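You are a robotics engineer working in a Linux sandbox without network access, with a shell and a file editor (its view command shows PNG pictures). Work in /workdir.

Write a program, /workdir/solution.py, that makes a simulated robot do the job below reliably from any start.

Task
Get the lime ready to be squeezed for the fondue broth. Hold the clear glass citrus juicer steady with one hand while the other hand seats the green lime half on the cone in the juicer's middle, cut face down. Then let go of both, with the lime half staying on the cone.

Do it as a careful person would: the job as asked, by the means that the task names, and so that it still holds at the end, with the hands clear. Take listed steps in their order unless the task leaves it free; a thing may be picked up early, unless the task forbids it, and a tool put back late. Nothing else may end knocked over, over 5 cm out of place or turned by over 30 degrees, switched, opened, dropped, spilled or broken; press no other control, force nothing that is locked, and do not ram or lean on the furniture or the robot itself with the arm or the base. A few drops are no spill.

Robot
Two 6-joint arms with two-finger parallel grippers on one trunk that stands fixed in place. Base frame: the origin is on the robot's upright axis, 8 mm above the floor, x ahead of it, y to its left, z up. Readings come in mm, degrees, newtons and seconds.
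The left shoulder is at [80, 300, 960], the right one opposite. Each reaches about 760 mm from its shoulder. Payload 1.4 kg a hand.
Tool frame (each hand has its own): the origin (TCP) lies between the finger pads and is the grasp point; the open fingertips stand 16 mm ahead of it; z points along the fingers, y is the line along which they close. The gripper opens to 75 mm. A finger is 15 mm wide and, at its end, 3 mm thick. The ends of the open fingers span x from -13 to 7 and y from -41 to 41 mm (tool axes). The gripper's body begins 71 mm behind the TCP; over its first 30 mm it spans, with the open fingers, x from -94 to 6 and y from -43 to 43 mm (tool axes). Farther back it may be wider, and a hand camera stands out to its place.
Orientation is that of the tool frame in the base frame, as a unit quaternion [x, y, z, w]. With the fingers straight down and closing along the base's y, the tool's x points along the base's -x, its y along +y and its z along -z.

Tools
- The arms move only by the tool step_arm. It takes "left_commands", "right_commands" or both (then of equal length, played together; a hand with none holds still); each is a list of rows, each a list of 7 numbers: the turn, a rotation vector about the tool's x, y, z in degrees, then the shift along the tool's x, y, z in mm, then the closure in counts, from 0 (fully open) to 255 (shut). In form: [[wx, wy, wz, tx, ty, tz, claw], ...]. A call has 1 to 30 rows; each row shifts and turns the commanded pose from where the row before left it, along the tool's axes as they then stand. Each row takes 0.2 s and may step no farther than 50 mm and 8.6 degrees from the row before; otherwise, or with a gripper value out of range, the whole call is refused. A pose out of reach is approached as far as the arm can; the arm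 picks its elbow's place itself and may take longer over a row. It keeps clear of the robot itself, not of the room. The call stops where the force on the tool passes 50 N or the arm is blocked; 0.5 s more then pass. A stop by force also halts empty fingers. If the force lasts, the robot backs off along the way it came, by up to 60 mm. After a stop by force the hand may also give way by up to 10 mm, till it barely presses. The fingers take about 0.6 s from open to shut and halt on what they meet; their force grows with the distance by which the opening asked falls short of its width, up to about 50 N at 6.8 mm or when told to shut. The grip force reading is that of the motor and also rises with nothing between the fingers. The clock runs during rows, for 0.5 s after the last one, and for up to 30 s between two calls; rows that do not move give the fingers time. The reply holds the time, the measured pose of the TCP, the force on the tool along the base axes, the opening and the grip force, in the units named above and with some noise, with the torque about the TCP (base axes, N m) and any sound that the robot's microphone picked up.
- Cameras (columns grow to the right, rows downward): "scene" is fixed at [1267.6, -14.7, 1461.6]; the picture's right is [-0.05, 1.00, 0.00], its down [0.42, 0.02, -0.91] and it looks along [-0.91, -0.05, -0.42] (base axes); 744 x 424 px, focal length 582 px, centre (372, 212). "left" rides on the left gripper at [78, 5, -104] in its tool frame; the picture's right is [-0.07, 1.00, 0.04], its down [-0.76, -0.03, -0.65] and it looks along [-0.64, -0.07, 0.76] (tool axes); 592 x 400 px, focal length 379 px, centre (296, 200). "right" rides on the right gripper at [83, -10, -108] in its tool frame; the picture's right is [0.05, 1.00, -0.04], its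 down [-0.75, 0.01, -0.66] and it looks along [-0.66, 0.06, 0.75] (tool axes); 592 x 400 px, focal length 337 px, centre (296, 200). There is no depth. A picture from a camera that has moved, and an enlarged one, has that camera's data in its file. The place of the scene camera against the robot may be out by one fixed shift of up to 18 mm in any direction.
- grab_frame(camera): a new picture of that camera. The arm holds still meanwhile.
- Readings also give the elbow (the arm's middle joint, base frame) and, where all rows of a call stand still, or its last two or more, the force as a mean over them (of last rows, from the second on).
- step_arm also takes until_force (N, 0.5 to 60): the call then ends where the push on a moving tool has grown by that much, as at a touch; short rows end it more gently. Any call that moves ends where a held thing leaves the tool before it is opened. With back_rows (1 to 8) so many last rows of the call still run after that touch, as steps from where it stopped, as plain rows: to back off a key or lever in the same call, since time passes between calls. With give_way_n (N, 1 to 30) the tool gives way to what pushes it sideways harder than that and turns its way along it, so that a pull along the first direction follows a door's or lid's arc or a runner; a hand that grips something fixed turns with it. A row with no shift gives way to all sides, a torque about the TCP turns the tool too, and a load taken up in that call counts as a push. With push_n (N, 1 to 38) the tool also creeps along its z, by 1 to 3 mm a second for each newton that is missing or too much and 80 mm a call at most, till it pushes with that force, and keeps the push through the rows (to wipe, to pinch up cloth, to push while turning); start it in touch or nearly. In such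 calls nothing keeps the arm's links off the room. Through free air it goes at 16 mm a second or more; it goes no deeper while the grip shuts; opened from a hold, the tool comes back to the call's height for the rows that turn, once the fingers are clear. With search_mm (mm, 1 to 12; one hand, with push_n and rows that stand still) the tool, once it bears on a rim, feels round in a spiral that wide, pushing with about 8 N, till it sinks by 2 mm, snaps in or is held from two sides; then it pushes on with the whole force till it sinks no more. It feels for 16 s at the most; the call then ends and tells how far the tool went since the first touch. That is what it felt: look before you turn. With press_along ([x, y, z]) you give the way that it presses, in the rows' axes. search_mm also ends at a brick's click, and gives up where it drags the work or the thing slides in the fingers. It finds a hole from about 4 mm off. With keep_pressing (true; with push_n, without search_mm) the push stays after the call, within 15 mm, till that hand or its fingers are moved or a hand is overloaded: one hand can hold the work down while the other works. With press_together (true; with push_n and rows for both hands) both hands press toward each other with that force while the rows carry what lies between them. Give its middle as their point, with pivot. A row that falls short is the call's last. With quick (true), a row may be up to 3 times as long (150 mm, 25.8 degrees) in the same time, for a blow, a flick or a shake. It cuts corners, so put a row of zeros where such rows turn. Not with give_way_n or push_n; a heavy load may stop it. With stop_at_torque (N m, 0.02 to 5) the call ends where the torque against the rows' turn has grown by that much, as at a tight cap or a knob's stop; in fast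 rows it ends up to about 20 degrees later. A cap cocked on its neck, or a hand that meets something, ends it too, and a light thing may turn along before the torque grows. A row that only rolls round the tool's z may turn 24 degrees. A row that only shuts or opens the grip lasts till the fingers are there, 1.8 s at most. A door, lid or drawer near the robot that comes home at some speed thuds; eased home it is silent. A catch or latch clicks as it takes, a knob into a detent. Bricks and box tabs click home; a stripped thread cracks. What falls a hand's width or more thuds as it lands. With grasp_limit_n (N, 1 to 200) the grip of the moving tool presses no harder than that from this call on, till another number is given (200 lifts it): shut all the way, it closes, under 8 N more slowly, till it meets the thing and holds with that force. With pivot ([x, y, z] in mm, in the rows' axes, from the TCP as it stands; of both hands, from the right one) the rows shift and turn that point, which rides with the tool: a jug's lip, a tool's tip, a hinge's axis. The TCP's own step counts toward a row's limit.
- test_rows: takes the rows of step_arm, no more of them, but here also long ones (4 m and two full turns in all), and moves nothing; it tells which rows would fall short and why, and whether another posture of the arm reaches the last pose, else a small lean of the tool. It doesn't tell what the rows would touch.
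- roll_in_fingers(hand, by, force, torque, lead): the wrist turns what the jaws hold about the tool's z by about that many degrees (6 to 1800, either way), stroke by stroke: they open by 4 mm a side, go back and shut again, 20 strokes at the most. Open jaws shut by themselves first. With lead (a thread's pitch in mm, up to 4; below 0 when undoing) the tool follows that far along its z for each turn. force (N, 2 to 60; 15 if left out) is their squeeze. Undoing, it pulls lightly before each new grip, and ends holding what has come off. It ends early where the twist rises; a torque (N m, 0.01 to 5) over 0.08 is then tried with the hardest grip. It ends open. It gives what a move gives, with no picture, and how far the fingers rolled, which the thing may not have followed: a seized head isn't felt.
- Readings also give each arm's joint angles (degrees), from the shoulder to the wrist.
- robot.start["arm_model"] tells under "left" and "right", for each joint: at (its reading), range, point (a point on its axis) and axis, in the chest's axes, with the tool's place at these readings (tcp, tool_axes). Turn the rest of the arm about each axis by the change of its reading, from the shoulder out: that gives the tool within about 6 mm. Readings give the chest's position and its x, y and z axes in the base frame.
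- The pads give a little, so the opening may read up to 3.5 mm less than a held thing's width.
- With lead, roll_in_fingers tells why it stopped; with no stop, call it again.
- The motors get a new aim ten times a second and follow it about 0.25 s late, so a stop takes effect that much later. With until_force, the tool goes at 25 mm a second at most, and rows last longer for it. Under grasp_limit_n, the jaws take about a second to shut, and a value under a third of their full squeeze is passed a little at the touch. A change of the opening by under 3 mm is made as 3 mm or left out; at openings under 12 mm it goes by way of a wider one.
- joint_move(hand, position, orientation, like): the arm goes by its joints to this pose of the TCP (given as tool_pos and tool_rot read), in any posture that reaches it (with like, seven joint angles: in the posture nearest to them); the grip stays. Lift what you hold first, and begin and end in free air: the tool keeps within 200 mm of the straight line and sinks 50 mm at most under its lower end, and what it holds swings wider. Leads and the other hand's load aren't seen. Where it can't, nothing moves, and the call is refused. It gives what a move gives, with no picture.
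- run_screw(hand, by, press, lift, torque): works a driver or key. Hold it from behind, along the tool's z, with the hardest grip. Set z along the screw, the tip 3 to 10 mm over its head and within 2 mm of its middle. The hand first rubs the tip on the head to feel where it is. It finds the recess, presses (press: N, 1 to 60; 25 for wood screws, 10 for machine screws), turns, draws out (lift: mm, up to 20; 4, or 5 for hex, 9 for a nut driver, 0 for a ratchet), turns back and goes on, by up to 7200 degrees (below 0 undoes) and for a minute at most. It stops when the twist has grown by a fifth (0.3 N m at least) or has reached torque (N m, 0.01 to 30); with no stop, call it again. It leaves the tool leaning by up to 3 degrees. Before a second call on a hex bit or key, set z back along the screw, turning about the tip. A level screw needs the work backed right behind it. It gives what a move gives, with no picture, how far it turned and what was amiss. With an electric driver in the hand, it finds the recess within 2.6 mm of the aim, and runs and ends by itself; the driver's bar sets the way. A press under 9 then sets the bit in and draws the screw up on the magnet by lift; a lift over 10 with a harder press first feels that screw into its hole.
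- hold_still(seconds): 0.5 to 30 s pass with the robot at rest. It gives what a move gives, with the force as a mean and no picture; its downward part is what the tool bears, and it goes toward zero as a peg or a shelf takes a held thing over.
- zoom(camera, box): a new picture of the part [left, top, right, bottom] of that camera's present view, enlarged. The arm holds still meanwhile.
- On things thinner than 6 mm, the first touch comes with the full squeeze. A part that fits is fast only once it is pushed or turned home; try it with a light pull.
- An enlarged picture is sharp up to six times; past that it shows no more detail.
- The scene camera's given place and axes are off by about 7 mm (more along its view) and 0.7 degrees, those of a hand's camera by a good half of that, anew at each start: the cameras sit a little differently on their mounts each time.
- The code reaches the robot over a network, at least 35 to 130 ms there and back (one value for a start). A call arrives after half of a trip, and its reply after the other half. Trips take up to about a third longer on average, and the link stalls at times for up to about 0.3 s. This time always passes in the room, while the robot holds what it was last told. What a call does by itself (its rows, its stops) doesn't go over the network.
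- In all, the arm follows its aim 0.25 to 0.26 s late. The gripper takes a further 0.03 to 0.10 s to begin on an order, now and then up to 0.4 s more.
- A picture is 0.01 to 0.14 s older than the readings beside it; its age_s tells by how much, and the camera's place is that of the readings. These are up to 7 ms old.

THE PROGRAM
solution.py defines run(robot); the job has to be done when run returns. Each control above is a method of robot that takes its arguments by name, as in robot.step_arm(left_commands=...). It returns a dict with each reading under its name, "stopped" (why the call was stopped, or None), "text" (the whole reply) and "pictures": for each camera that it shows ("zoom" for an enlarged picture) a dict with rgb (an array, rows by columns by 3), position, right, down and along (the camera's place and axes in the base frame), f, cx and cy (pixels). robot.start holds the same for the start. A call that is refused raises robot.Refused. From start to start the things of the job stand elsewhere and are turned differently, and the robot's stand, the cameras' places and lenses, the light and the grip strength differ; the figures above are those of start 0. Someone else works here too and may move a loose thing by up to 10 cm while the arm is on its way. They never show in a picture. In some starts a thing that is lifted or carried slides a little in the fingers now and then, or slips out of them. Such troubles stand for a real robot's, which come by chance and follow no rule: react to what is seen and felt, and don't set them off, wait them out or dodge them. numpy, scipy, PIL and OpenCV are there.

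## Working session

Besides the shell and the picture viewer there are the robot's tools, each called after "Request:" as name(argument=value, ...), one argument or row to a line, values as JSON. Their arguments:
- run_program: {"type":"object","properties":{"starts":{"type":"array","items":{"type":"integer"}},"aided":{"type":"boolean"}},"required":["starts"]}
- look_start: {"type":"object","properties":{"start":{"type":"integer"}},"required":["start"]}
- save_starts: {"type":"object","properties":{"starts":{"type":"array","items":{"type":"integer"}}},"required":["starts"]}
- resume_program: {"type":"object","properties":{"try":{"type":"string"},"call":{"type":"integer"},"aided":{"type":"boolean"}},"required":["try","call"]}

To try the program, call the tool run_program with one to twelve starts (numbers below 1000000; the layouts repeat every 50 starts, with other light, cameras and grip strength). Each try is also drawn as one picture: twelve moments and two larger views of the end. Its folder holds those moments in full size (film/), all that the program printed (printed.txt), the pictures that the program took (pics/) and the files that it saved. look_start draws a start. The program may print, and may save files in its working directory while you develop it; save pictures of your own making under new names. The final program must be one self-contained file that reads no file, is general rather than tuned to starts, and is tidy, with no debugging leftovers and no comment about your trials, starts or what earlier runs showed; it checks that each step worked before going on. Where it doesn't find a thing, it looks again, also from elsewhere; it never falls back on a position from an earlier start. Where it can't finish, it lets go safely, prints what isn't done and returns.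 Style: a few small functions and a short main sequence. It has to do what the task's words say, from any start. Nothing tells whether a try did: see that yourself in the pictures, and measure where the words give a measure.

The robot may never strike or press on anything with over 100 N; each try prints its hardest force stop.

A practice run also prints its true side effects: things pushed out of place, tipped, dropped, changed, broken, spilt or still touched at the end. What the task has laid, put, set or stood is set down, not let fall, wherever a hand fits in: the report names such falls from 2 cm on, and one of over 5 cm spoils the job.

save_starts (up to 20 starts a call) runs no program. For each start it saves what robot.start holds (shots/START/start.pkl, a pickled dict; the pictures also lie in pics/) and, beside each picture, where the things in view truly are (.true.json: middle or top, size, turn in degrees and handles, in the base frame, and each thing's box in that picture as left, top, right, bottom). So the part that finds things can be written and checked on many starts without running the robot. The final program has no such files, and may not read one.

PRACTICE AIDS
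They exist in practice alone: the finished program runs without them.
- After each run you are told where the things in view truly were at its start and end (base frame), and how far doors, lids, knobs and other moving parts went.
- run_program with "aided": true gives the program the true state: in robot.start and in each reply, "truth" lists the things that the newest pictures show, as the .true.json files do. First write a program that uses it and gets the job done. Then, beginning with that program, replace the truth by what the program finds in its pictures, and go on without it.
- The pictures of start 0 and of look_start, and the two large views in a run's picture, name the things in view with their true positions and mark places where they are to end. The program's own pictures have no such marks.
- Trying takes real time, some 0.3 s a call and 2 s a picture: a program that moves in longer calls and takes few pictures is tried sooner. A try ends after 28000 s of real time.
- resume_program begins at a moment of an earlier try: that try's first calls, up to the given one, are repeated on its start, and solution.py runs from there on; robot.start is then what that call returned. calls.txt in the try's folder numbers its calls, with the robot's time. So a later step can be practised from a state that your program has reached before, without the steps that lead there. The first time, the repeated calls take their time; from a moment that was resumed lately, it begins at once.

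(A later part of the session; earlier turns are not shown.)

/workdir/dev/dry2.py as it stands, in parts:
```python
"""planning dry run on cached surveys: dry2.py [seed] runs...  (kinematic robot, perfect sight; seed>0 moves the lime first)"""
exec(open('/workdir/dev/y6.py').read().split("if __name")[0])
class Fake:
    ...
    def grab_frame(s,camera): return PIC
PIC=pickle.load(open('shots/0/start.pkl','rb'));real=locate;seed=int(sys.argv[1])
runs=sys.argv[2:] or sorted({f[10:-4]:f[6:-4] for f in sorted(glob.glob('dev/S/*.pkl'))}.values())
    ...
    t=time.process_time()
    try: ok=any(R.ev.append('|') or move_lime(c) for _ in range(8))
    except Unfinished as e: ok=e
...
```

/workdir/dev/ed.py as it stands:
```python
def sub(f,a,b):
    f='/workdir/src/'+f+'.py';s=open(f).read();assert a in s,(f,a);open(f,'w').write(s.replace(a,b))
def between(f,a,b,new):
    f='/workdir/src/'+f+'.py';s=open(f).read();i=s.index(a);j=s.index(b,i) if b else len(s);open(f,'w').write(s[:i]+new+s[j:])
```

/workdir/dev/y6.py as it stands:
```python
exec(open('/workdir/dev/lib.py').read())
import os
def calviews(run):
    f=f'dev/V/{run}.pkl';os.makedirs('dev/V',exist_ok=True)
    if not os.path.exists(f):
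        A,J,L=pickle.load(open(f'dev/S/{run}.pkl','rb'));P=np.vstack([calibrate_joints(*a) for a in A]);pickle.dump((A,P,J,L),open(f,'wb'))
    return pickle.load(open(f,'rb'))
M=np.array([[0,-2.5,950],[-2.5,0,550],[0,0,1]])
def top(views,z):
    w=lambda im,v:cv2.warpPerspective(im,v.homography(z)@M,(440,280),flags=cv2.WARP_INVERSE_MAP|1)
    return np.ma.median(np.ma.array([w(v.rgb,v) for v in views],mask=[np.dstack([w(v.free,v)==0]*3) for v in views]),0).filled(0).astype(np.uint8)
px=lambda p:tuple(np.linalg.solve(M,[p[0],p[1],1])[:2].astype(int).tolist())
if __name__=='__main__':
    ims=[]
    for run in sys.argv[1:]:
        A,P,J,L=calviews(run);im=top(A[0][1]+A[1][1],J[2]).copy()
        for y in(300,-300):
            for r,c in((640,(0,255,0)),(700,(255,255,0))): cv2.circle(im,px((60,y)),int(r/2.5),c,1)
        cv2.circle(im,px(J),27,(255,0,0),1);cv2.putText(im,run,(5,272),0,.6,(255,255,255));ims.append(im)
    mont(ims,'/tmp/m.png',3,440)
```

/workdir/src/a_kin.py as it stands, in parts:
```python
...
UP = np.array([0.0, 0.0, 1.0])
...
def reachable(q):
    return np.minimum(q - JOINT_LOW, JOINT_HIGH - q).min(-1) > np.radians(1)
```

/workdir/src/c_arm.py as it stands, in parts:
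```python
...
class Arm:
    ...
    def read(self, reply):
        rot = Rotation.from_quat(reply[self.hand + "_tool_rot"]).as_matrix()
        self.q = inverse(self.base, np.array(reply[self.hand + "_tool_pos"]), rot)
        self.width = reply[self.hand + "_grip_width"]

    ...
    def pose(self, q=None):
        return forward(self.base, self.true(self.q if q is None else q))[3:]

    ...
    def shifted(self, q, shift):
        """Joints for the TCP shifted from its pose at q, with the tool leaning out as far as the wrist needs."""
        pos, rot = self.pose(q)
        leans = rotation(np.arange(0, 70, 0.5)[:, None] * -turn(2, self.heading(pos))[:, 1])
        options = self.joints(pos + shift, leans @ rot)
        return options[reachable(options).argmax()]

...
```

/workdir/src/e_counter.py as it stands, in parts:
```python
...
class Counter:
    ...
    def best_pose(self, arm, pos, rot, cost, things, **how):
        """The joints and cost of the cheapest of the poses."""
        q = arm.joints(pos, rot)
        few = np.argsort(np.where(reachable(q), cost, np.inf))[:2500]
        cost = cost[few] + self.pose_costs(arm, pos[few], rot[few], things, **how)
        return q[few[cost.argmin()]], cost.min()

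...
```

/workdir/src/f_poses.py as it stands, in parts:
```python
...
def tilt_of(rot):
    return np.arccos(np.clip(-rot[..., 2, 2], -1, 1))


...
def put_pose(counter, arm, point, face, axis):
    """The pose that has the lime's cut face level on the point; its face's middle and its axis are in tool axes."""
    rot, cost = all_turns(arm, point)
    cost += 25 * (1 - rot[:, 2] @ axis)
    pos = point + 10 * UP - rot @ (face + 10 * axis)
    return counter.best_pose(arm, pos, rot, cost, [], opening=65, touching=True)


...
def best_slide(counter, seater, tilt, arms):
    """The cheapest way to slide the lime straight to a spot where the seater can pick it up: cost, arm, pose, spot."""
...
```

```bash
cd /workdir; cat /tmp/a.txt /tmp/b.txt | grep -E "SLIDE|!|False|reach|held|PICK l" | sed -E 's/SLIDE/S/g; s/\. / /g; s/\.\]/]/g; s/ +/ /g' | cut -c1-200; cat /tmp/a.txt /tmp/b.txt | wc -l
```

```text
14 [627 119] [789 -48] | | | | | | !clutter-20 | !clutter-26 | False 114s
33 [755 132] [ 666 -166] | the two hands can't both reach the juicer 3s
1 [444 211] [539 -20] | PICK l t42 RIM r t54 s20 h2 PUT l t42 s0 True 9s
2 [534 76] [ 465 -125] | PICK l t42 RIM r t56 s16 h138 PUT l t42 s0 True 9s
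0 [586 112] [ 581 -107] | PICK r t46 RIM l t42 s-20 h83 !top-2 PUT r t59 s-0 !top-2 True 9s
4 [553 -52] [391 -85] | PICK l t42 RIM r t38 s21 h65 PUT l t48 s0 True 9s
12 [491 43] [ 462 -195] | PICK l t42 RIM r t52 s19 h180 PUT l t44 s-0 True 9s
19 [729 83] [719 -99] | S r t62 [-70 -50] | PICK r t56 RIM l t56 s-21 h104 !arm-1 !juicer-6 !juicer-14 !juicer-23 !top-10 PUT r t87 s-60 !juicer-23 !top-16 !juicer-23 !top-16 True 19s
22 [586 222] [679 10] | S r t62 [-70 30] | PICK l t44 RIM r t64 s27 h116 PUT l t46 s0 True 19s
23 [586 130] [574 -96] | PICK l t52 RIM r t60 s21 h149 PUT l t52 s-0 True 9s
26 [661 70] [ 673 -143] | PICK r t54 RIM l t52 s-16 h123 !top-2 PUT r t59 s-4 !top-2 True 8s
27 [551 126] [747 29] | S r t74 [-77 -53] !top-11 S r t74 [-54 -38] !top-11 | PICK r t48 RIM l t56 s-21 h96 PUT r t52 s-0 True 24s
6 [538 272] [ 589 -146] | S l t62 [-50 70] | PICK l t40 RIM r t64 s27 h179 PUT l t42 s-0 True 26s
8 [607 153] [ 646 -183] | S r t62 [-55 79] S r t62 [-35 51] | PICK l t43 RIM r t60 s26 h148 PUT l t45 s1 True 22s
9 [655 104] [594 -95] | PICK l t55 RIM r t60 s21 h79 PUT l t55 s1 True 9s
14 [627 119] [ 731 -134] | | !clutter-1 !clutter-4 S r t76 [-92 55] !clutter-4 !top-10 S r t76 [-58 35] !top-10 !top-3 | PICK l t43 RIM r t58 s25 h8 PUT l t44 s-0 True 39s
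33 [755 132] [644 -95] | the two hands can't both reach the juicer 3s
1 [444 211] [486 -51] | PICK l t42 RIM r t54 s20 h167 PUT l t44 s0 True 12s
2 [534 76] [524 -84] | PICK l t40 RIM r t54 s20 h124 PUT l t42 s0 True 11s
0 [586 112] [550 -55] | PICK r t46 RIM l t42 s-20 h83 !top-2 PUT r t59 s-0 !top-2 True 10s
10 [503 111] [ 722 -170] | | S r t56 [-70 -50] | PICK r t42 RIM l t54 s-20 h121 PUT r t46 s-0 True 31s
4 [553 -52] [ 398 -152] | PICK l t42 RIM r t38 s21 h65 PUT l t48 s0 True 11s
12 [491 43] [ 407 -276] | PICK l t50 RIM r t52 s19 h180 PUT l t50 s-0 True 11s
19 [729 83] [793 -64] | S r t84 [-84 -39] !top-17 S r t84 [-67 -31] !top-17 !top-7 | PICK r t56 RIM l t56 s-21 h104 !arm-1 !juicer-6 !juicer-14 !juicer-23 !top-10 PUT r t87 s-60 !juicer-23 !top-16 !ju
22 [586 222] [648 62] | S r t64 [10 50] | !juicer2 PICK l t48 RIM r t64 s27 h117 PUT l t48 s0 True 20s
23 [586 130] [ 634 -144] | | S r t58 [ 6 104] S r t58 [ 4 66] | S r t52 [-50 -30] | PICK l t44 RIM r t58 s21 h150 PUT l t46 s-0 True 39s
26 [661 70] [ 734 -122] | | S r t62 [-74 -25] S r t62 [-17 -6] | PICK r t54 RIM l t66 s-23 h115 !top-5 PUT r t60 s9 !top-5 True 27s
27 [551 126] [661 -11] | S r t62 [-50 -30] | PICK r t48 RIM l t56 s-21 h96 PUT r t52 s-0 True 27s
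6 [538 272] [ 604 -218] | S l t80 [-39 84] !clutter2 !top-16 S l t80 [-31 67] !top-16 | PICK l t40 RIM r t64 s27 h179 PUT l t42 s-0 True 26s
8 [607 153] [ 556 -227] | S r t62 [ -6 104] S r t62 [-4 66] | PICK l t42 RIM r t60 s26 h148 PUT l t45 s1 True 23s
9 [655 104] [651 -14] | | S r t62 [-70 -10] | PICK l t48 RIM r t60 s21 h81 PUT l t55 s1 True 29s
54
```

```bash
cd /workdir && python - <<'E'
import sys;sys.path.insert(0,'/workdir/dev')
from ed import *
sub('f_poses','cost += 25 * (1 - rot[:, 2] @ axis)','cost += np.interp(rot[:, 2] @ axis, [0.88, 1], [3, 0], left=np.inf)')
sub('e_counter','few = np.argsort(np.where(reachable(q), cost, np.inf))[:2500]','few = np.argsort(np.where(reachable(q), cost, np.inf))[:2500]')
E
cat > dev/z12.py <<'E'
s=open('/workdir/dev/dry2.py').read().split("    t=time.process_time()")[0]
exec(s+'''
    c.places[Lime]=L.copy()
    for a in c.arms:
        k,a,q,spot=best_slide(c,c.arms[0],.75,[a]);print(k,np.degrees(q),spot,np.degrees(tilt_of(a.pose(q)[1])))
        for s in (14*UP,-20*UP): qq=a.shifted(q,s);print(np.degrees(qq),a.pose(qq)[0]-L[:3])
''')
E
python dev/z12.py 0 009_start14
```

```text
inf [-23.7  77.2   5.7  93.7  -1.1 -38.7] [579. -98. 935.] 0.0
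[-23.8  61.6  32.9  80.5  -1.2 -38.9] [-300.4  131.2  -51.9]
[-23.9  61.5  40.8  74.2  -1.1 -38.9] [-300.4  131.2  -85.9]
8.61637687225928 [ 18.1  73.2  33.9  -9.8 -10.1  85.5] [579. -58. 935.] 80.00000002790848
[ 18.   75.3  26.6  -4.5 -10.   85.5] [ 0.  -0.  47.1]
[ 18.1  73.9  37.2 -13.7 -10.1  85.5] [ 0.   0.  13.1]
```

```bash
cd /workdir && cat > dev/z12.py <<'E'
s=open('/workdir/dev/dry2.py').read().replace("PIC=pickle","""_b=best_slide
def best_slide(c,*a):
    r=_b(c,*a);print(c.places[Lime],a[0].hand,r[0],r[1].hand,np.degrees(r[2]),r[3]);return r
PIC=pickle""").replace('range(8))','range(3))')
exec(s)
E
python dev/z12.py 0 009_start14
```

```text
[779.7 -50.8 933.3   1. ] left 3.4640340824722387 right [ 20.7  71.   32.8   2.7 -21.7 100.9] [569.7 -80.8 933.3]
[789. -48. 935.   1.] left 13.177548410594904 right [ 20.8  73.7  32.6  -6.1 -22.5  98.7] [579. -78. 935.]
[789. -48. 935.   1.] left 8.618169774292838 right [ 18.1  73.2  33.9  -9.8 -10.1  85.5] [579. -58. 935.]
[789. -48. 935.   1.] left 13.177548410594904 right [ 20.8  73.7  32.6  -6.1 -22.5  98.7] [579. -78. 935.]
[789. -48. 935.   1.] left 8.618169774292838 right [ 18.1  73.2  33.9  -9.8 -10.1  85.5] [579. -58. 935.]
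[789. -48. 935.   1.] left 13.177548410594904 right [ 20.8  73.7  32.6  -6.1 -22.5  98.7] [579. -78. 935.]
14 [627. 119.] [789. -48.] | | | False 40s
```

```bash
cd /workdir && ls . dev src && wc -l src/* && cat src/a_kin.py src/b_view.py src/c_arm.py
```

```text
.:
__pycache__
dev
log.txt
old
pics
runs
shots
solution.py
src
start0

dev:
C.pkl
D.pkl
JC.pkl
S
T.pkl
U.pkl
V
V.pkl
build.sh
cal.pkl
dry.py
dry2.py
e1.py
e2.py
e3.py
e4.py
e5.py
ed.py
hooks.py
inhand.py
kin.py
kin0.py
lib.py
lib0.py
load.py
m0.png
m1.png
m2.png
mkres.py
mont.py
rec.py
replay.py
res.py
sum.py
summ.py
t1.py
t10.py
t2.py
t3.py
t4.py
t5.py
t6.py
t7.py
t8.py
t9.py
top.py
u1.py
u2.py
u3.py
u4.py
u5.py
u6.py
u7.py
u8.py
v.png
v1.py
v2.py
v3.py
v4.py
v5.py
v6.py
v7.py
w1.py
w2.py
w3.py
w4.py
w5.py
w6.py
w7.py
w8.py
w9.py
x1.py
x2.py
x3.py
x4.py
x5.py
x6.py
x7.py
y1.py
y2.py
y3.py
y4.py
y5.py
y6.py
z1.py
z10.py
z11.py
z12.py
z2.py
z3.py
z4.py
z5.py
z6.py
z7.py
z8.py
z9.py

src:
a_kin.py
b_view.py
c_arm.py
d_survey.py
e_counter.py
f_poses.py
g_steps.py
   90 src/a_kin.py
  182 src/b_view.py
  126 src/c_arm.py
   74 src/d_survey.py
  163 src/e_counter.py
  110 src/f_poses.py
  178 src/g_steps.py
  923 total
"""Seats a lime half on a glass juicer's cone while the other hand holds the juicer by its rim.

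Lengths are in mm. A thing's place is (x, y, z, size): the middle of its underside and its size against the nominal one.
"""
import copy

import cv2
import numpy as np
from scipy import optimize, spatial
from scipy.spatial.transform import Rotation

SIDE = {"left": 1, "right": -1}
UP = np.array([0.0, 0.0, 1.0])
UPPER_ARM, FOREARM, ELBOW_KINK = 264.0, np.hypot(245, 60), np.arctan2(60, 245)
JOINT_LOW = np.radians([-100, -60, 24, -87, -80, -117])
JOINT_HIGH = np.radians([100, 115, 160, 87, 80, 117])
FINGERS_DOWN = np.radians([0, 5, 87.5, 87.5, 0, 0])
STRAIGHT_ELBOW, STRETCH = np.radians(45), np.array([0, 0.49, -1, 0.51, 0, 0])
SAG, ELBOW_SLACK = np.radians([0, 0.45, 0.1, 0, 0, 0]), np.radians([-10.5, 8])
COUNTER_HEIGHT, RIM_OPENING, RIM_FORCE, LIME_FORCE = 965, 70, 3.5, 20
AWKWARD, IMPOSSIBLE = 1.5, 40
RANDOM = np.random.default_rng(0)


class Unfinished(Exception):
    """A step that cannot be done."""


# Geometry


def turn(axis, angle):
    """Rotation matrices about a base axis (0, 1, 2) for any array of angles in radians."""
    angle = np.asarray(angle, float)
    i, j = (axis + 1) % 3, (axis + 2) % 3
    rot = np.zeros(angle.shape + (3, 3))
    rot[..., axis, axis] = 1
    rot[..., i, i] = rot[..., j, j] = np.cos(angle)
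    rot[..., j, i], rot[..., i, j] = np.sin(angle), -np.sin(angle)
    return rot


def rotation(vector):
    return Rotation.from_rotvec(vector, degrees=True).as_matrix()


def unit(v):
    return v / np.linalg.norm(v, axis=-1, keepdims=True)


def circle(count):
    return turn(2, np.arange(count) * 2 * np.pi / count)[:, :, 0]


def grid(*axes):
    return np.stack(np.meshgrid(*axes), -1).reshape(-1, len(axes))


def along(corners):
    """Points on the lines from corner to corner."""
    return np.linspace(corners[:-1], corners[1:], 12, axis=1)[:, 1:-1].reshape(-1, 3)


def forward(base, q):
    """Elbow, wrist and wrist motor, then the TCP and the tool's axes, for joint angles q."""
    q = np.moveaxis(q, -1, 0)
    yaw = turn(2, q[0])
    elbow = base + yaw @ [20, 0, 0] + yaw @ turn(1, q[1]) @ [0, 0, UPPER_ARM]
    wrist = elbow + yaw @ turn(1, q[1] + q[2] - ELBOW_KINK) @ [0, 0, FOREARM]
    link = yaw @ turn(1, q[1] + q[2] + q[3])
    rot = link @ turn(0, -q[4]) @ turn(2, q[5])
    return elbow, wrist, wrist + link @ [-66, 0, 68], wrist + link @ [0, 0, 74] + rot @ [44, 0, 166.3], rot


def inverse(base, pos, rot):
    """Joint angles for tool poses; a pose too far off gives a straight elbow, which is past its limit."""
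    centre = pos - rot @ [44, 0, 166.3] - base
    yaw = np.arctan2(centre[..., 1], centre[..., 0])
    local = turn(2, -yaw) @ rot
    pitch = np.arctan2(local[..., 0, 2], local[..., 2, 2]) % (2 * np.pi)
    out = np.hypot(centre[..., 0], centre[..., 1]) - 20 - 74 * np.sin(pitch)
    rise = centre[..., 2] - 74 * np.cos(pitch)
    bend = np.arccos(np.clip((out**2 + rise**2 - UPPER_ARM**2 - FOREARM**2) / (2 * UPPER_ARM * FOREARM), -1, 1))
    shoulder = np.arctan2(out, rise) - np.arctan2(FOREARM * np.sin(bend), UPPER_ARM + FOREARM * np.cos(bend))
    return np.stack([yaw, shoulder, bend + ELBOW_KINK, pitch - shoulder - bend - ELBOW_KINK,
                     np.arcsin(np.clip(local[..., 1, 2], -1, 1)), np.arctan2(local[..., 1, 0], local[..., 1, 1])], -1)


def reachable(q):
    return np.minimum(q - JOINT_LOW, JOINT_HIGH - q).min(-1) > np.radians(1)


# Seeing


class View:
    """A picture and its camera. 'free' marks the pixels that the gripper doesn't hide."""

    def __init__(self, picture):
        self.rgb, self.f = picture["rgb"], picture["f"]
        self.centre = np.array([picture["cx"], picture["cy"]]) - 0.5
        self.pos = np.array(picture["position"], float)
        self.rot = Rotation.from_matrix(np.column_stack([picture[k] for k in ("right", "down", "along")])).as_matrix()
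        self.grey = cv2.cvtColor(self.rgb, cv2.COLOR_RGB2GRAY)
        self.free = np.ones(self.grey.shape, np.uint8)

    def project(self, points):
        local = (points - self.pos) @ self.rot
        pixels = self.centre + self.f * local[..., :2] / np.maximum(local[..., 2:], 1)
        return np.clip(pixels, -1e4, 1e4).astype(np.float32)

    def rays(self, pixels):
        flat = (pixels - self.centre) / self.f
        return unit(np.concatenate([flat, np.ones_like(flat[..., :1])], -1) @ self.rot.T)

    def homography(self, z):
        """Takes (x, y) on the level plane at height z to pixels."""
        lens = np.array([[self.f, 0, self.centre[0]], [0, self.f, self.centre[1]], [0, 0, 1]])
        return lens @ self.rot.T @ np.column_stack([[1, 0, 0], [0, 1, 0], z * UP - self.pos])


def sample(image, pixels):
    return cv2.remap(image, pixels, None, cv2.INTER_LINEAR)


def blurred(image, sigma):
    return cv2.GaussianBlur(image.astype(np.float32), (0, 0), sigma)


def fall(colour, view, pixels, normals, sigma):
    """By how much a colour falls across the pixels, along their normals."""
    down, right = np.gradient(colour) * view.free
    edges = blurred(np.dstack([right, down]), sigma) * -np.sqrt(2 * np.pi * (sigma**2 + 1))
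    return (sample(edges, pixels) @ [1, -1j] * normals).real


class Juicer:
    """Clear glass, known by the thin edges that run along its rim and its floor."""
    name, width, rough, sure = "juicer", 145, 1.0, 0.27
    rim_radius, rim_height, seat_height, flare = 67.5, 35, 30, np.radians(19.5)

    @staticmethod
    def outline(eye, places):
        rings = np.array([circle(48) * Juicer.rim_radius + Juicer.rim_height * UP, circle(48) * 54.5 + 6.5 * UP])
        return places[:, None, None, :3] + places[:, None, None, 3:] * rings

    @staticmethod
    def evidence(view, pixels, normals, sigma):
        down, right = np.gradient(blurred(np.log(view.grey + 20.0), 0.8))
        energy = right**2 + down**2
        weight = view.free / (blurred(energy, 1) + 4 * np.median(energy) + 1e-9)
        edges = blurred(np.dstack([(right**2 - down**2) * weight, 2 * right * down * weight]), sigma)
        return (sample(edges, pixels) @ [1, -1j] * normals**2).real


class Handle:
    """The loop that sticks out from the juicer's rim. Its place is the juicer's, followed by its bearing."""
    bearings = np.radians(np.arange(0, 360, 1.5))
    evidence = Juicer.evidence

    @staticmethod
    def outline(eye, places):
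        loop = along([[71, -17.5, 34], [87, -17.5, 34], [87, 17.5, 34], [71, 17.5, 34]])
        return (places[:, None, :3] + places[:, None, 3:4] * (loop @ turn(2, -places[:, 4])))[:, None]


class Fingers:
    """The shut fingers as their own hand's camera sees them, in tool axes."""
    rough, sure = 0.7, 0.4
    evidence = Juicer.evidence

    @staticmethod
    def outline(eye, places):
        half = along([[6, 0, 16], [6, 1.9, 15.3], [6, 6.2, -10.8], [6, 23, -52.5], [6, 23, -64.3], [6, 0, -64.3]])
        return places[:, None, None, :3] + np.vstack([half, half[::-1] * [1, -1, 1]])


class Lime:
    """A dome, known by the fall of green-yellow colour across its outline."""
    name, width, rough, sure = "lime half", 75, 2.0, 0.38
    radii = np.array([26.3, 26.3, 34])

    @staticmethod
    def outermost(directions):
        return Lime.radii * unit(np.maximum(directions, [-np.inf, -np.inf, 1e-9]) * Lime.radii)

    @staticmethod
    def outline(eye, places):
        sight = unit(places[:, None, :3] - eye)
        across = unit(np.cross(sight, UP))
        outward = circle(40)[:, :1] * across + circle(40)[:, 1:2] * np.cross(sight, across)
        return (places[:, None, :3] + places[:, None, 3:] * Lime.outermost(outward))[:, None]

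    @staticmethod
    def evidence(view, pixels, normals, sigma):
        red, green, blue = cv2.split(blurred(view.rgb, 0.7) + 2)
        colour = np.clip((1 - blue / green) / 0.6, 0, 1) * np.clip((1.5 - red / green) / 0.3, 0, 1)
        return fall(colour, view, pixels, normals, sigma)


class Edge:
    """The counter's front edge, known by the fall of its blue tint. Its place is a point on it and its slant."""
    rough, sure = 2.0, -np.inf

    @staticmethod
    def outline(eye, places):
        direction = places[:, 3:] * [1, 0, 0] + [0, 1, 0]
        return (places[:, None, :3] + np.linspace(-450, 300, 60)[:, None] * direction[:, None])[:, None]

    @staticmethod
    def evidence(view, pixels, normals, sigma):
        _, green, blue = cv2.split(blurred(view.rgb, 0.7) + 20)
        return fall(np.clip(blue / green - np.median(blue / green), -0.15, 0.15), view, pixels, normals, sigma)


def agreement(thing, views, places, blur):
    """How well the thing's outline at each place fits the views, seen with a blur in mm."""
    total = shown = 0
    for view in views:
        pixels = view.project(thing.outline(view.pos, places))
        normals = ((np.roll(pixels, 1, 2) - np.roll(pixels, -1, 2)) @ [1j, -1]).reshape(len(places), -1)
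        pixels = pixels.reshape(len(places), -1, 2)
        sigma = np.clip(blur * view.f / np.linalg.norm(places[:, :3].mean(0) - view.pos), 0.8, 15)
        free = sample(view.free, pixels)
        total = total + (free * thing.evidence(view, pixels, normals / (abs(normals) + 1e-9), sigma)).mean(1)
        shown = shown + free.mean(1)
    return total / np.maximum(shown, 0.4 + 0.3 * len(views))


def locate(thing, views, guess, reach, count=3000):
    """The thing's place within reach of the guess, or None where the views don't show it there."""
    places = guess + RANDOM.uniform(-1, 1, (count, 4)) * reach
    for blur in (3, 2.2, 1.5, 1, 0.7, 0.7):
        scores = agreement(thing, views, places, max(blur, thing.rough))
        best = places[np.argsort(-scores)[:15]]
        places = np.repeat(best, 40, 0) + RANDOM.normal(size=(600, 4)) * [0.7, 0.7, 0.7, 0.005] * blur
        places = np.clip(places, guess - reach, guess + reach)
    return best[:5].mean(0) if scores.max() > thing.sure else None


def follow_corners(views, free):
    """Pixels (view, corner, 2) of corners followed from view to view; NaN where one isn't seen."""
    tracks = np.zeros((len(views), 0, 2), np.float32)
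    flow = dict(nextPts=None, winSize=(13, 13), maxLevel=3)
    for i, (old, new) in enumerate(zip(views, views[1:])):
        unused = free.copy()
        for pixel in tracks[i, np.isfinite(tracks[i, :, 0])]:
            cv2.circle(unused, pixel.astype(int), 5, 0, -1)
        corners = cv2.goodFeaturesToTrack(blurred(old.grey, 1), 500, 0.002, 5, mask=unused, blockSize=5)[:, 0]
        tracks = np.pad(tracks, ((0, 0), (len(corners), 0), (0, 0)), constant_values=np.nan)
        tracks[i, :len(corners)] = corners
        live = np.flatnonzero(np.isfinite(tracks[i, :, 0]))
        warp = new.homography(960) @ np.linalg.inv(old.homography(960))
        aligned = cv2.warpPerspective(new.grey, warp, old.grey.shape[::-1], borderMode=cv2.BORDER_REPLICATE,
                                      flags=cv2.WARP_INVERSE_MAP | cv2.INTER_CUBIC)
        there, found, _ = cv2.calcOpticalFlowPyrLK(old.grey, aligned, tracks[i, live], **flow)
        back, returned, _ = cv2.calcOpticalFlowPyrLK(aligned, old.grey, there, **flow)
        there = cv2.perspectiveTransform(there[:, None], warp)
        good = (found & returned & sample(free, there))[:, 0] > 0
        good &= np.linalg.norm(back - tracks[i, live], axis=1) < 0.4
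        tracks[i + 1, live[good]] = there[good, 0]
    return tracks[:, np.isfinite(tracks[..., 0]).sum(0) >= 3]


def triangulate(eyes, rays, seen):
    """The points where the rays (view, corner, 3) meet, and the angle by which each ray misses its point."""
    across = (np.eye(3) - rays[..., None] * rays[..., None, :]) * seen[..., None, None]
    rows = np.concatenate([across, across @ (eyes.mean(0) - eyes)[:, None, :, None]], -1)
    meeting = np.linalg.eigh((rows.swapaxes(2, 3) @ rows).sum(0))[1][..., 0]
    points = eyes.mean(0) + meeting[:, :3] / meeting[:, 3:]
    sights = points - eyes[:, None]
    return points, np.cross(sights, rays) * (seen / (sights * rays).sum(-1))[..., None]


# The arms


class Arm:
    """Joint angles are the motors' readings; poses are the true ones, once the joints' offsets are calibrated."""

    def __init__(self, robot, hand):
        self.robot, self.hand = robot, hand
        self.base = np.array([60.0, 300 * SIDE[hand], 960])
        self.offsets, self.opening = np.zeros(6), 75
        self.other = self.holding = self.load = None
        self.read(robot.start)
        self.aim = self.q
        pos, rot = self.pose()
        self.camera = View(robot.start["pictures"][hand])
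        self.camera.pos, self.camera.rot = (self.camera.pos - pos) @ rot, rot.T @ self.camera.rot

    def read(self, reply):
        rot = Rotation.from_quat(reply[self.hand + "_tool_rot"]).as_matrix()
        self.q = inverse(self.base, np.array(reply[self.hand + "_tool_pos"]), rot)
        self.width = reply[self.hand + "_grip_width"]

    def true(self, q):
        """The true joint angles. The readings hide the shift of the TCP by the offsets, as far as the elbow allows."""
        shift = forward(self.base, FINGERS_DOWN + self.offsets)[3] - forward(self.base, FINGERS_DOWN)[3]
        change = 100 * (inverse(self.base + shift / 100, *forward(self.base, q)[3:]) - q)
        elbow = change[..., 2:3] + 1e-9
        return q + self.offsets + change * np.clip(elbow, *ELBOW_SLACK) / elbow

    def pose(self, q=None):
        return forward(self.base, self.true(self.q if q is None else q))[3:]

    def joints(self, pos, rot):
        goal = inverse(self.base, pos, rot)
        q = goal - self.offsets
        for _ in range(4):
            q = q + goal - self.true(q)
        return q

    def heading(self, point):
        return np.arctan2(point[1] - self.base[1], point[0] - self.base[0])

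    def shifted(self, q, shift):
        """Joints for the TCP shifted from its pose at q, with the tool leaning out as far as the wrist needs."""
        pos, rot = self.pose(q)
        leans = rotation(np.arange(0, 70, 0.5)[:, None] * -turn(2, self.heading(pos))[:, 1])
        options = self.joints(pos + shift, leans @ rot)
        return options[reachable(options).argmax()]

    def spheres(self, q, opening=None):
        """Centres and radii of spheres that fill out the arm; the first five are the load and the fingertips."""
        elbow, wrist, motor, pos, rot = forward(self.base, self.true(q))
        half = (max(self.opening, self.width) if opening is None else opening) / 2
        side = np.array([[-2, half + 1, 11, 5], [-6, half + 3, -8, 9], [-9, half + 7, -28, 13], [-8, half + 11, -53, 15],
                         [-36, half + 11, -50, 16], [-70, half + 11, -62, 16], [-20, 22, -86, 26], [-68, 22, -86, 27]])
        hand = np.vstack([[0, 0, 0, 16 if self.holding is Lime else -50], np.hstack([side, side * [1, -1, 1, 1]]).reshape(-1, 4),
                          [-44, 0, -125, 33], [-44, 0, -170, 35], [35, 0, -118, 14],
                          [*(self.camera.pos - 14 * self.camera.rot[:, 2]), 15]])
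        links = np.stack([motor, *np.linspace(wrist, elbow, 5)], -2)
        centres = np.concatenate([pos[..., None, :] + hand[:, :3] @ np.swapaxes(rot, -1, -2), links], -2)
        return centres, np.r_[hand[:, 3], 42, 42, 36, 36, 36, 45]

    def obstacle(self, q=None, opening=None):
        """The spheres (x, y, z, radius) that the other arm keeps out of; the links get a wider berth than the hand."""
        centres, radii = self.spheres(self.q if q is None else q, opening)
        return np.column_stack([centres, radii + np.interp(radii, [15, 36], [0, 25])])

    def unhidden(self, opening):
        """The pixels of the hand's camera that the gripper leaves free."""
        finger = np.array([[x, opening / 2 + y, z] for z, back, thick in ((21, -8, 7), (-60, -95, 36), (-75, -95, 36))
                           for x in (back, 5) for y in (-3, thick)])
        free = np.ones_like(self.camera.free)
        for part in (finger, finger * [1, -1, 1], grid((-97, 9), (-52, 52), (-64, -85))):
            cv2.fillConvexPoly(free, cv2.convexHull(self.camera.project(part).astype(np.int32)), 0)
        return cv2.erode(free, np.ones((7, 7)), borderValue=0)

    def look(self):
        self.move(self.aim)
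        view = View(self.robot.grab_frame(camera=self.hand)["pictures"][self.hand])
        pos, rot = self.pose()
        view.pos, view.rot, view.free = pos + rot @ self.camera.pos, rot @ self.camera.rot, self.unhidden(self.width)
        return view

    def move(self, *stations, step=30, **options):
        """Goes through the joint stations, about step mm a row. Returns whether it got through without a stop."""
        path = [self.aim]
        for goal in np.clip(stations, JOINT_LOW, JOINT_HIGH):
            pos, rot = self.pose(np.linspace(path[-1], goal, 21))
            way = max(np.linalg.norm(np.diff(pos, axis=0), axis=1).max(),
                      200 * np.linalg.norm(np.diff(rot, axis=0), axis=(1, 2)).max())
            path.extend(np.linspace(path[-1], goal, int(20 * way / step) + 2)[1:])
        pos, rot = forward(self.base, np.array(path))[3:]
        back = Rotation.from_matrix(rot[:-1]).inv()
        rows = np.column_stack([(back * Rotation.from_matrix(rot[1:])).as_rotvec(degrees=True),
                                back.apply(np.diff(pos, axis=0)), [round(255 - 3.4 * self.opening)] * len(back)])
        for first in range(0, len(rows), 30):
            reply = self.robot.step_arm(**{self.hand + "_commands": rows[first:first + 30].tolist()}, **options)
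            self.read(reply)
            self.other.read(reply)
            if f"{self.other.hand} hand" in (reply["stopped"] or ""):
                self.other.aim = self.other.q
            if reply["stopped"] or "out of reach" in reply["text"]:
                self.aim = self.q
                return False
        self.aim = path[-1]
        return True

    def settle(self, goal):
        """Goes slowly to the goal and makes up for what the soft joints stay short. Returns whether it is there."""
        aim = goal
        for gain in (0.8, 0.6, 0.5, 0.5, 0.5, 0):
            if not self.move(aim, aim, aim, step=6):
                return False
            miss, lag = np.linalg.norm(self.pose()[0] - self.pose(goal)[0]), goal - self.q
            if miss < 2:
                break
            if goal[2] < STRAIGHT_ELBOW:
                lag += lag[2] * STRETCH
            aim = np.clip(aim + gain * lag, goal - 0.05, goal + 0.05)
        return miss < 6

    def shut(self, force):
        self.opening = 0
        self.move(*[self.aim] * 10, grasp_limit_n=force)
```

```bash
cd /workdir && cat src/d_survey.py src/e_counter.py
```

```text
# Surveying the counter


def survey_stations(arm):
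    """Two arcs high over the counter's front, with the camera rolled so that it looks down."""
    out = [[-yaw, -12, 68, 76, yaw - 3, 105] for yaw in range(0, 61, 12)]
    home = [[-yaw, -3, 47, 84, yaw - 30, 105] for yaw in range(60, -1, -12)]
    side = SIDE[arm.hand]
    return np.radians(out + home) * [side, 1, 1, 1, side, side]


def parked(arm):
    return survey_stations(arm)[0]


def raise_arm(arm):
    """Draws the hand in from the counter's edge and takes it up above everything that stands there."""
    pos = arm.pose()[0]
    near = arm.base + 240 * unit((pos - arm.base) * [1, 1, 0])
    steps = [arm.shifted(arm.q, [*(near - pos)[:2], z - pos[2]]) for z in (pos[2] + 30, 1090, 1240)]
    arm.move(steps[0])
    arm.opening = 0
    if not arm.move(*steps[1:], parked(arm)):
        raise Unfinished(f"the {arm.hand} arm was stopped on its way up")


def calibrate_camera(arm, views):
    """Corrects the camera's place on the hand by where it sees the shut fingers."""
    for view in views:
        view.pos, view.rot, view.free = arm.camera.pos, arm.camera.rot, arm.camera.free
    fingers = locate(Fingers, views[::2], np.zeros(4), np.array([13, 11, 15, 0]), 25000)
    if fingers is not None:
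        arm.camera.pos = arm.camera.pos - fingers[:3]


def calibrate_joints(arm, views, joints):
    """Finds the joints' offsets that make the views agree, puts the views right and returns the points they show."""
    free = arm.unhidden(0)
    pixels = follow_corners(views, free)
    seen, rays = np.isfinite(pixels[..., 0]), arm.camera.rays(np.nan_to_num(pixels))
    spread = np.r_[0.3, 0.3, 0.2, 3, 1.5, 2.5, [0.25] * 3, [0.1] * 3 * len(views)]

    def cameras(errors):
        """Errors in degrees: of the six joints, of the camera's mount, and the play in each view."""
        arm.offsets = SAG + np.radians(errors[:6])
        pos, rot = arm.pose(joints)
        return pos + rot @ arm.camera.pos, rot @ rotation(errors[6:9] + errors[9:].reshape(-1, 3))

    def misfit(x, corners):
        eyes, rot = cameras(x * spread)
        misses = triangulate(eyes, rays[:, corners] @ rot.transpose(0, 2, 1), seen[:, corners])[1]
        return np.r_[0.5 * np.arcsinh(1200 * misses[seen[:, corners]].ravel()), x]

    longest = np.argsort(-seen.sum(0))[:800]
    errors = spread * optimize.least_squares(misfit, 0 * spread, args=(longest,), max_nfev=25).x
    eyes, rot = cameras(errors)
    for view, eye, tool in zip(views, eyes, rot):
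        view.pos, view.rot, view.free = eye, tool @ arm.camera.rot, free
    arm.camera.rot = rotation(errors[6:9]) @ arm.camera.rot
    points, misses = triangulate(eyes, rays @ rot.transpose(0, 2, 1), seen)
    return points[np.linalg.norm(misses, axis=2).max(0) < 0.002]


def survey(arm):
    """Looks the counter over and calibrates the arm by it. Returns the views and the points that they show."""
    views, joints = [], []
    for station in survey_stations(arm):
        arm.move(station)
        views.append(arm.look())
        joints.append(arm.q)
    calibrate_camera(arm, [copy.copy(view) for view in views])
    return views, calibrate_joints(arm, views, np.array(joints))


def nearness(centres, radii, obstacles, posts=False):
    """About 1 for each sphere that just touches an obstacle (x, y, z, radius), falling off quickly with the gap."""
    x, y, z = np.ascontiguousarray(np.moveaxis(centres, -1, 0), np.float32)
    gaps = np.full_like(z, 300)
    for ox, oy, oz, radius in obstacles.tolist():
        rise = np.maximum(z - oz, 0) if posts else z - oz
        gaps = np.minimum(gaps, np.sqrt((x - ox)**2 + (y - oy)**2 + rise**2) - radius)
    return np.exp((radii - gaps) / 5).sum(-1)


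class Counter:
    """What is known of the counter. Obstacles are upright posts with round tops: (x, y, z, radius)."""

    def __init__(self, robot, arms):
        self.robot, self.arms = robot, arms
        views, points = zip(*[survey(arm) for arm in arms])
        points = np.vstack(points)
        points = points[(points[:, 0] > 280) & (points[:, 0] < 900) & (abs(points[:, 1]) < 560)]
        levels = np.arange(780.0, 1030)
        above = points[:, 2] - levels[:, None] + 4
        self.z = levels[((abs(above - 14) < 14).sum(1) - 3 * (abs(above + 14) < 14).sum(1)).argmax()]
        self.places, self.handle = {}, 0 * Handle.bearings
        self.find(Juicer, views)
        self.find(Lime, views[::-1])
        for some in views[::-1]:
            self.sight(Juicer, some)
        self.edge = locate(Edge, sum(views, [])[::2], np.r_[self.places[Juicer][:3] - [170, 0, 25], 0],
                           np.array([110, 0, 0, 0.4]))
        points = points[spatial.KDTree(points).query_ball_point(points, 30, return_length=True) >= 3]
        for thing, reach in ((Juicer, [100, 100, 120]), (Lime, [42, 42, 55])):
            points = points[np.linalg.norm((points - self.places[thing][:3]) / reach, axis=1) > 1]
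        self.clutter = self.as_posts(points)

    def as_posts(self, points):
        """Only the near side of a tall thing shows, and not always its top, so it gets room to spare."""
        points = points[np.argsort(-points[:, 2])]
        height = points[:, 2] - self.z
        around = np.median(height[spatial.KDTree(points[:, :2]).query(points[:, :2], 7)[1]], axis=1)
        points = points[(height > np.where(around > 12, 12, 45)) & (height < 260)]
        points = points[np.unique(points[:, :2] // 18, axis=0, return_index=True)[1]]
        height = points[:, 2] - self.z
        tops = self.z + np.interp(height, [4, 50, 65, 125, 145, 260], [0, 46, 80, 130, 205, 230])
        return np.column_stack([points[:, :2], tops, np.interp(height, [50, 65], [4, 22])])

    def find(self, thing, sets_of_views):
        """Searches the whole work area in each set of views, and then with the scene camera."""
        raised = 15 * (thing is Lime)
        middle, reach = np.array([580, 0, self.z + raised, self.z / COUNTER_HEIGHT]), np.array([270, 340, 10 + raised, 0.03])
        for views in [*sets_of_views, None]:
            views = views or [View(self.robot.grab_frame(camera="scene")["pictures"]["scene"])]
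            place = locate(thing, views, middle, reach, 30000)
            if place is not None:
                self.places[thing] = place
                self.handle *= thing is not Juicer
                return
        raise Unfinished(f"the {thing.name} is nowhere to be seen")

    def sight(self, thing, views):
        """Corrects a thing's place by views of it. Returns whether they show it about where it was."""
        guess = np.r_[self.places[thing][:3], self.z / COUNTER_HEIGHT]
        place = locate(thing, views, guess, np.array([40, 30, 18, 0.012]), 20000)
        if place is None:
            return False
        self.places[thing] = place
        if thing is Juicer:
            self.z = place[2]
            self.handle += agreement(Handle, views, grid(*place, Handle.bearings), 1)
        return True

    def depth(self, points):
        """How far the points lie behind the counter's front edge."""
        return (points[..., :2] - self.edge[:2]) @ unit([1, -self.edge[3]])

    def handle_side(self):
        return turn(2, Handle.bearings[self.handle.argmax()])[:, 0]

    def posts(self, *things):
        posts = [self.clutter]
        if Juicer in things:
            rim = np.column_stack([circle(24) * 68 + 27 * UP, [8] * 24])
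            shape = np.vstack([rim, [0, 0, 36, 18], [*(76 * self.handle_side() + 20 * UP), 18]])
            posts.append(self.places[Juicer] * [1, 1, 1, 0] + self.places[Juicer][3] * shape)
        if Lime in things:
            posts.append([*(self.places[Lime][:3] + 7 * UP), 27])
        return np.vstack(posts)

    def crowding(self, arm, q, things, opening=None, touching=False):
        """How near the arm at q comes to the counter, the clutter, the things and the other arm."""
        centres, radii = arm.spheres(q, opening)
        floor = self.z + np.clip(self.depth(centres) + 8, -30, 0)
        low = np.exp((floor + radii - centres[..., 2]) / 3)[..., 5 * touching:].sum(-1)
        return (low + nearness(centres, radii, self.posts(*things), posts=True)
                + nearness(centres, radii, arm.other.obstacle()))

    def pose_costs(self, arm, pos, rot, things, shifts=(), **how):
        """How crowded it is at the poses, on the way down to them and where they are shifted to."""
        cost = self.crowding(arm, arm.joints(pos + approach(rot), rot), things, **how)
        for shift in (0, *shifts):
            q = arm.joints(pos + shift, rot)
            cost = cost + np.where(reachable(q), self.crowding(arm, q, things, **how), np.inf)
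        return cost

    def best_pose(self, arm, pos, rot, cost, things, **how):
        """The joints and cost of the cheapest of the poses."""
        q = arm.joints(pos, rot)
        few = np.argsort(np.where(reachable(q), cost, np.inf))[:2500]
        cost = cost[few] + self.pose_costs(arm, pos[few], rot[few], things, **how)
        return q[few[cost.argmin()]], cost.min()

    def travel(self, arm, goal):
        """Goes to the goal by the shortest way that keeps clear, drawing in or rising where it must."""
        things = [Juicer] if arm.holding is Lime else [Juicer, Lime]

        def detours(q):
            pos = arm.pose(q)[0]
            inward = arm.base + 240 * turn(2, arm.heading(pos))[:, 0] - pos
            return np.array([arm.shifted(q, [*(share * inward[:2]), min(rise, max(1280 - pos[2], 0))])
                             for share in (0, 0.25, 0.6, 1) for rise in (0, 35, 110, 260)])

        def leg(start, end):
            path = np.linspace(*np.broadcast_arrays(start, end), 22)
            length = np.linalg.norm(np.diff(arm.pose(path)[0], axis=0), axis=-1).sum(0)
            return length / 1000 + 0.5 * self.crowding(arm, path[1:], things).sum(0) * np.minimum(length / 100, 2)

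        out, back = detours(arm.aim), detours(goal)
        cost = leg(arm.aim, out)[:, None] + leg(out[:, None], back) + leg(back, goal)
        i, j = np.unravel_index(cost.argmin(), cost.shape)
        return arm.move(out[i], back[j], goal, step=15 if arm.holding else 30)

    def viewpoint(self, arm, thing, dip):
        """Joints from which the camera sees all of the thing from close by, looking down by about dip degrees."""
        count, place = 40000, self.places[thing]
        rot = tool_turns(arm, place, RANDOM.uniform([-50, 0, -115], [50, 90, 115], (count, 3)))
        pixels = RANDOM.uniform(0, 1, (count, 2)) * arm.camera.centre * [2, 1.3]
        sight, distance = np.einsum("nij,nj->ni", rot, arm.camera.rays(pixels)), RANDOM.uniform(190, 450, count)
        pos = place[:3] + 18 * UP - sight * distance[:, None] - rot @ arm.camera.pos
        hull = place[:3] + np.vstack([circle(8) * thing.width / 2 + z * UP for z in (0, 38)])
        hidden = 1 - sample(arm.unhidden(0), arm.camera.project((hull - pos[:, None]) @ rot).reshape(200, -1, 2))
        wanted = turn(2, arm.heading(place)) @ turn(1, np.radians(dip))[:, 0]
        cost = distance / 250 + 2 * ((sight - wanted)**2).sum(1) + 3 * hidden.reshape(count, -1).mean(1)
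        cost += 0.1 * abs(arm.joints(pos, rot) - arm.q).sum(1)
        cost += np.exp((self.z + 60 - pos[:, 2]) / 10)
        between = place[:3] + 18 * UP - sight[:, None] * np.arange(70, 200, 40)[:, None]
        cost += np.minimum(nearness(between, 10, arm.other.obstacle()), 3)
        return self.best_pose(arm, pos, rot, cost / 4, [Juicer, Lime])[0]

    def looks(self, arm, stations):
        views = []
        for station in stations:
            self.travel(arm, station)
            views.append(arm.look())
        return views

    def inspect(self, arm, thing):
        """Places a thing exactly, by a steep and a flat look from close by; seeks it anew if it has gone."""
        arm.opening = 0
        for _ in range(3):
            if self.sight(thing, self.looks(arm, (self.viewpoint(arm, thing, dip) for dip in (65, 22)))):
                return self.places[thing]
            self.find(thing, [self.looks(arm, survey_stations(arm)[[4, 6, 8, 11]])])
        raise Unfinished(f"the {thing.name} can't be made out from close by")
```

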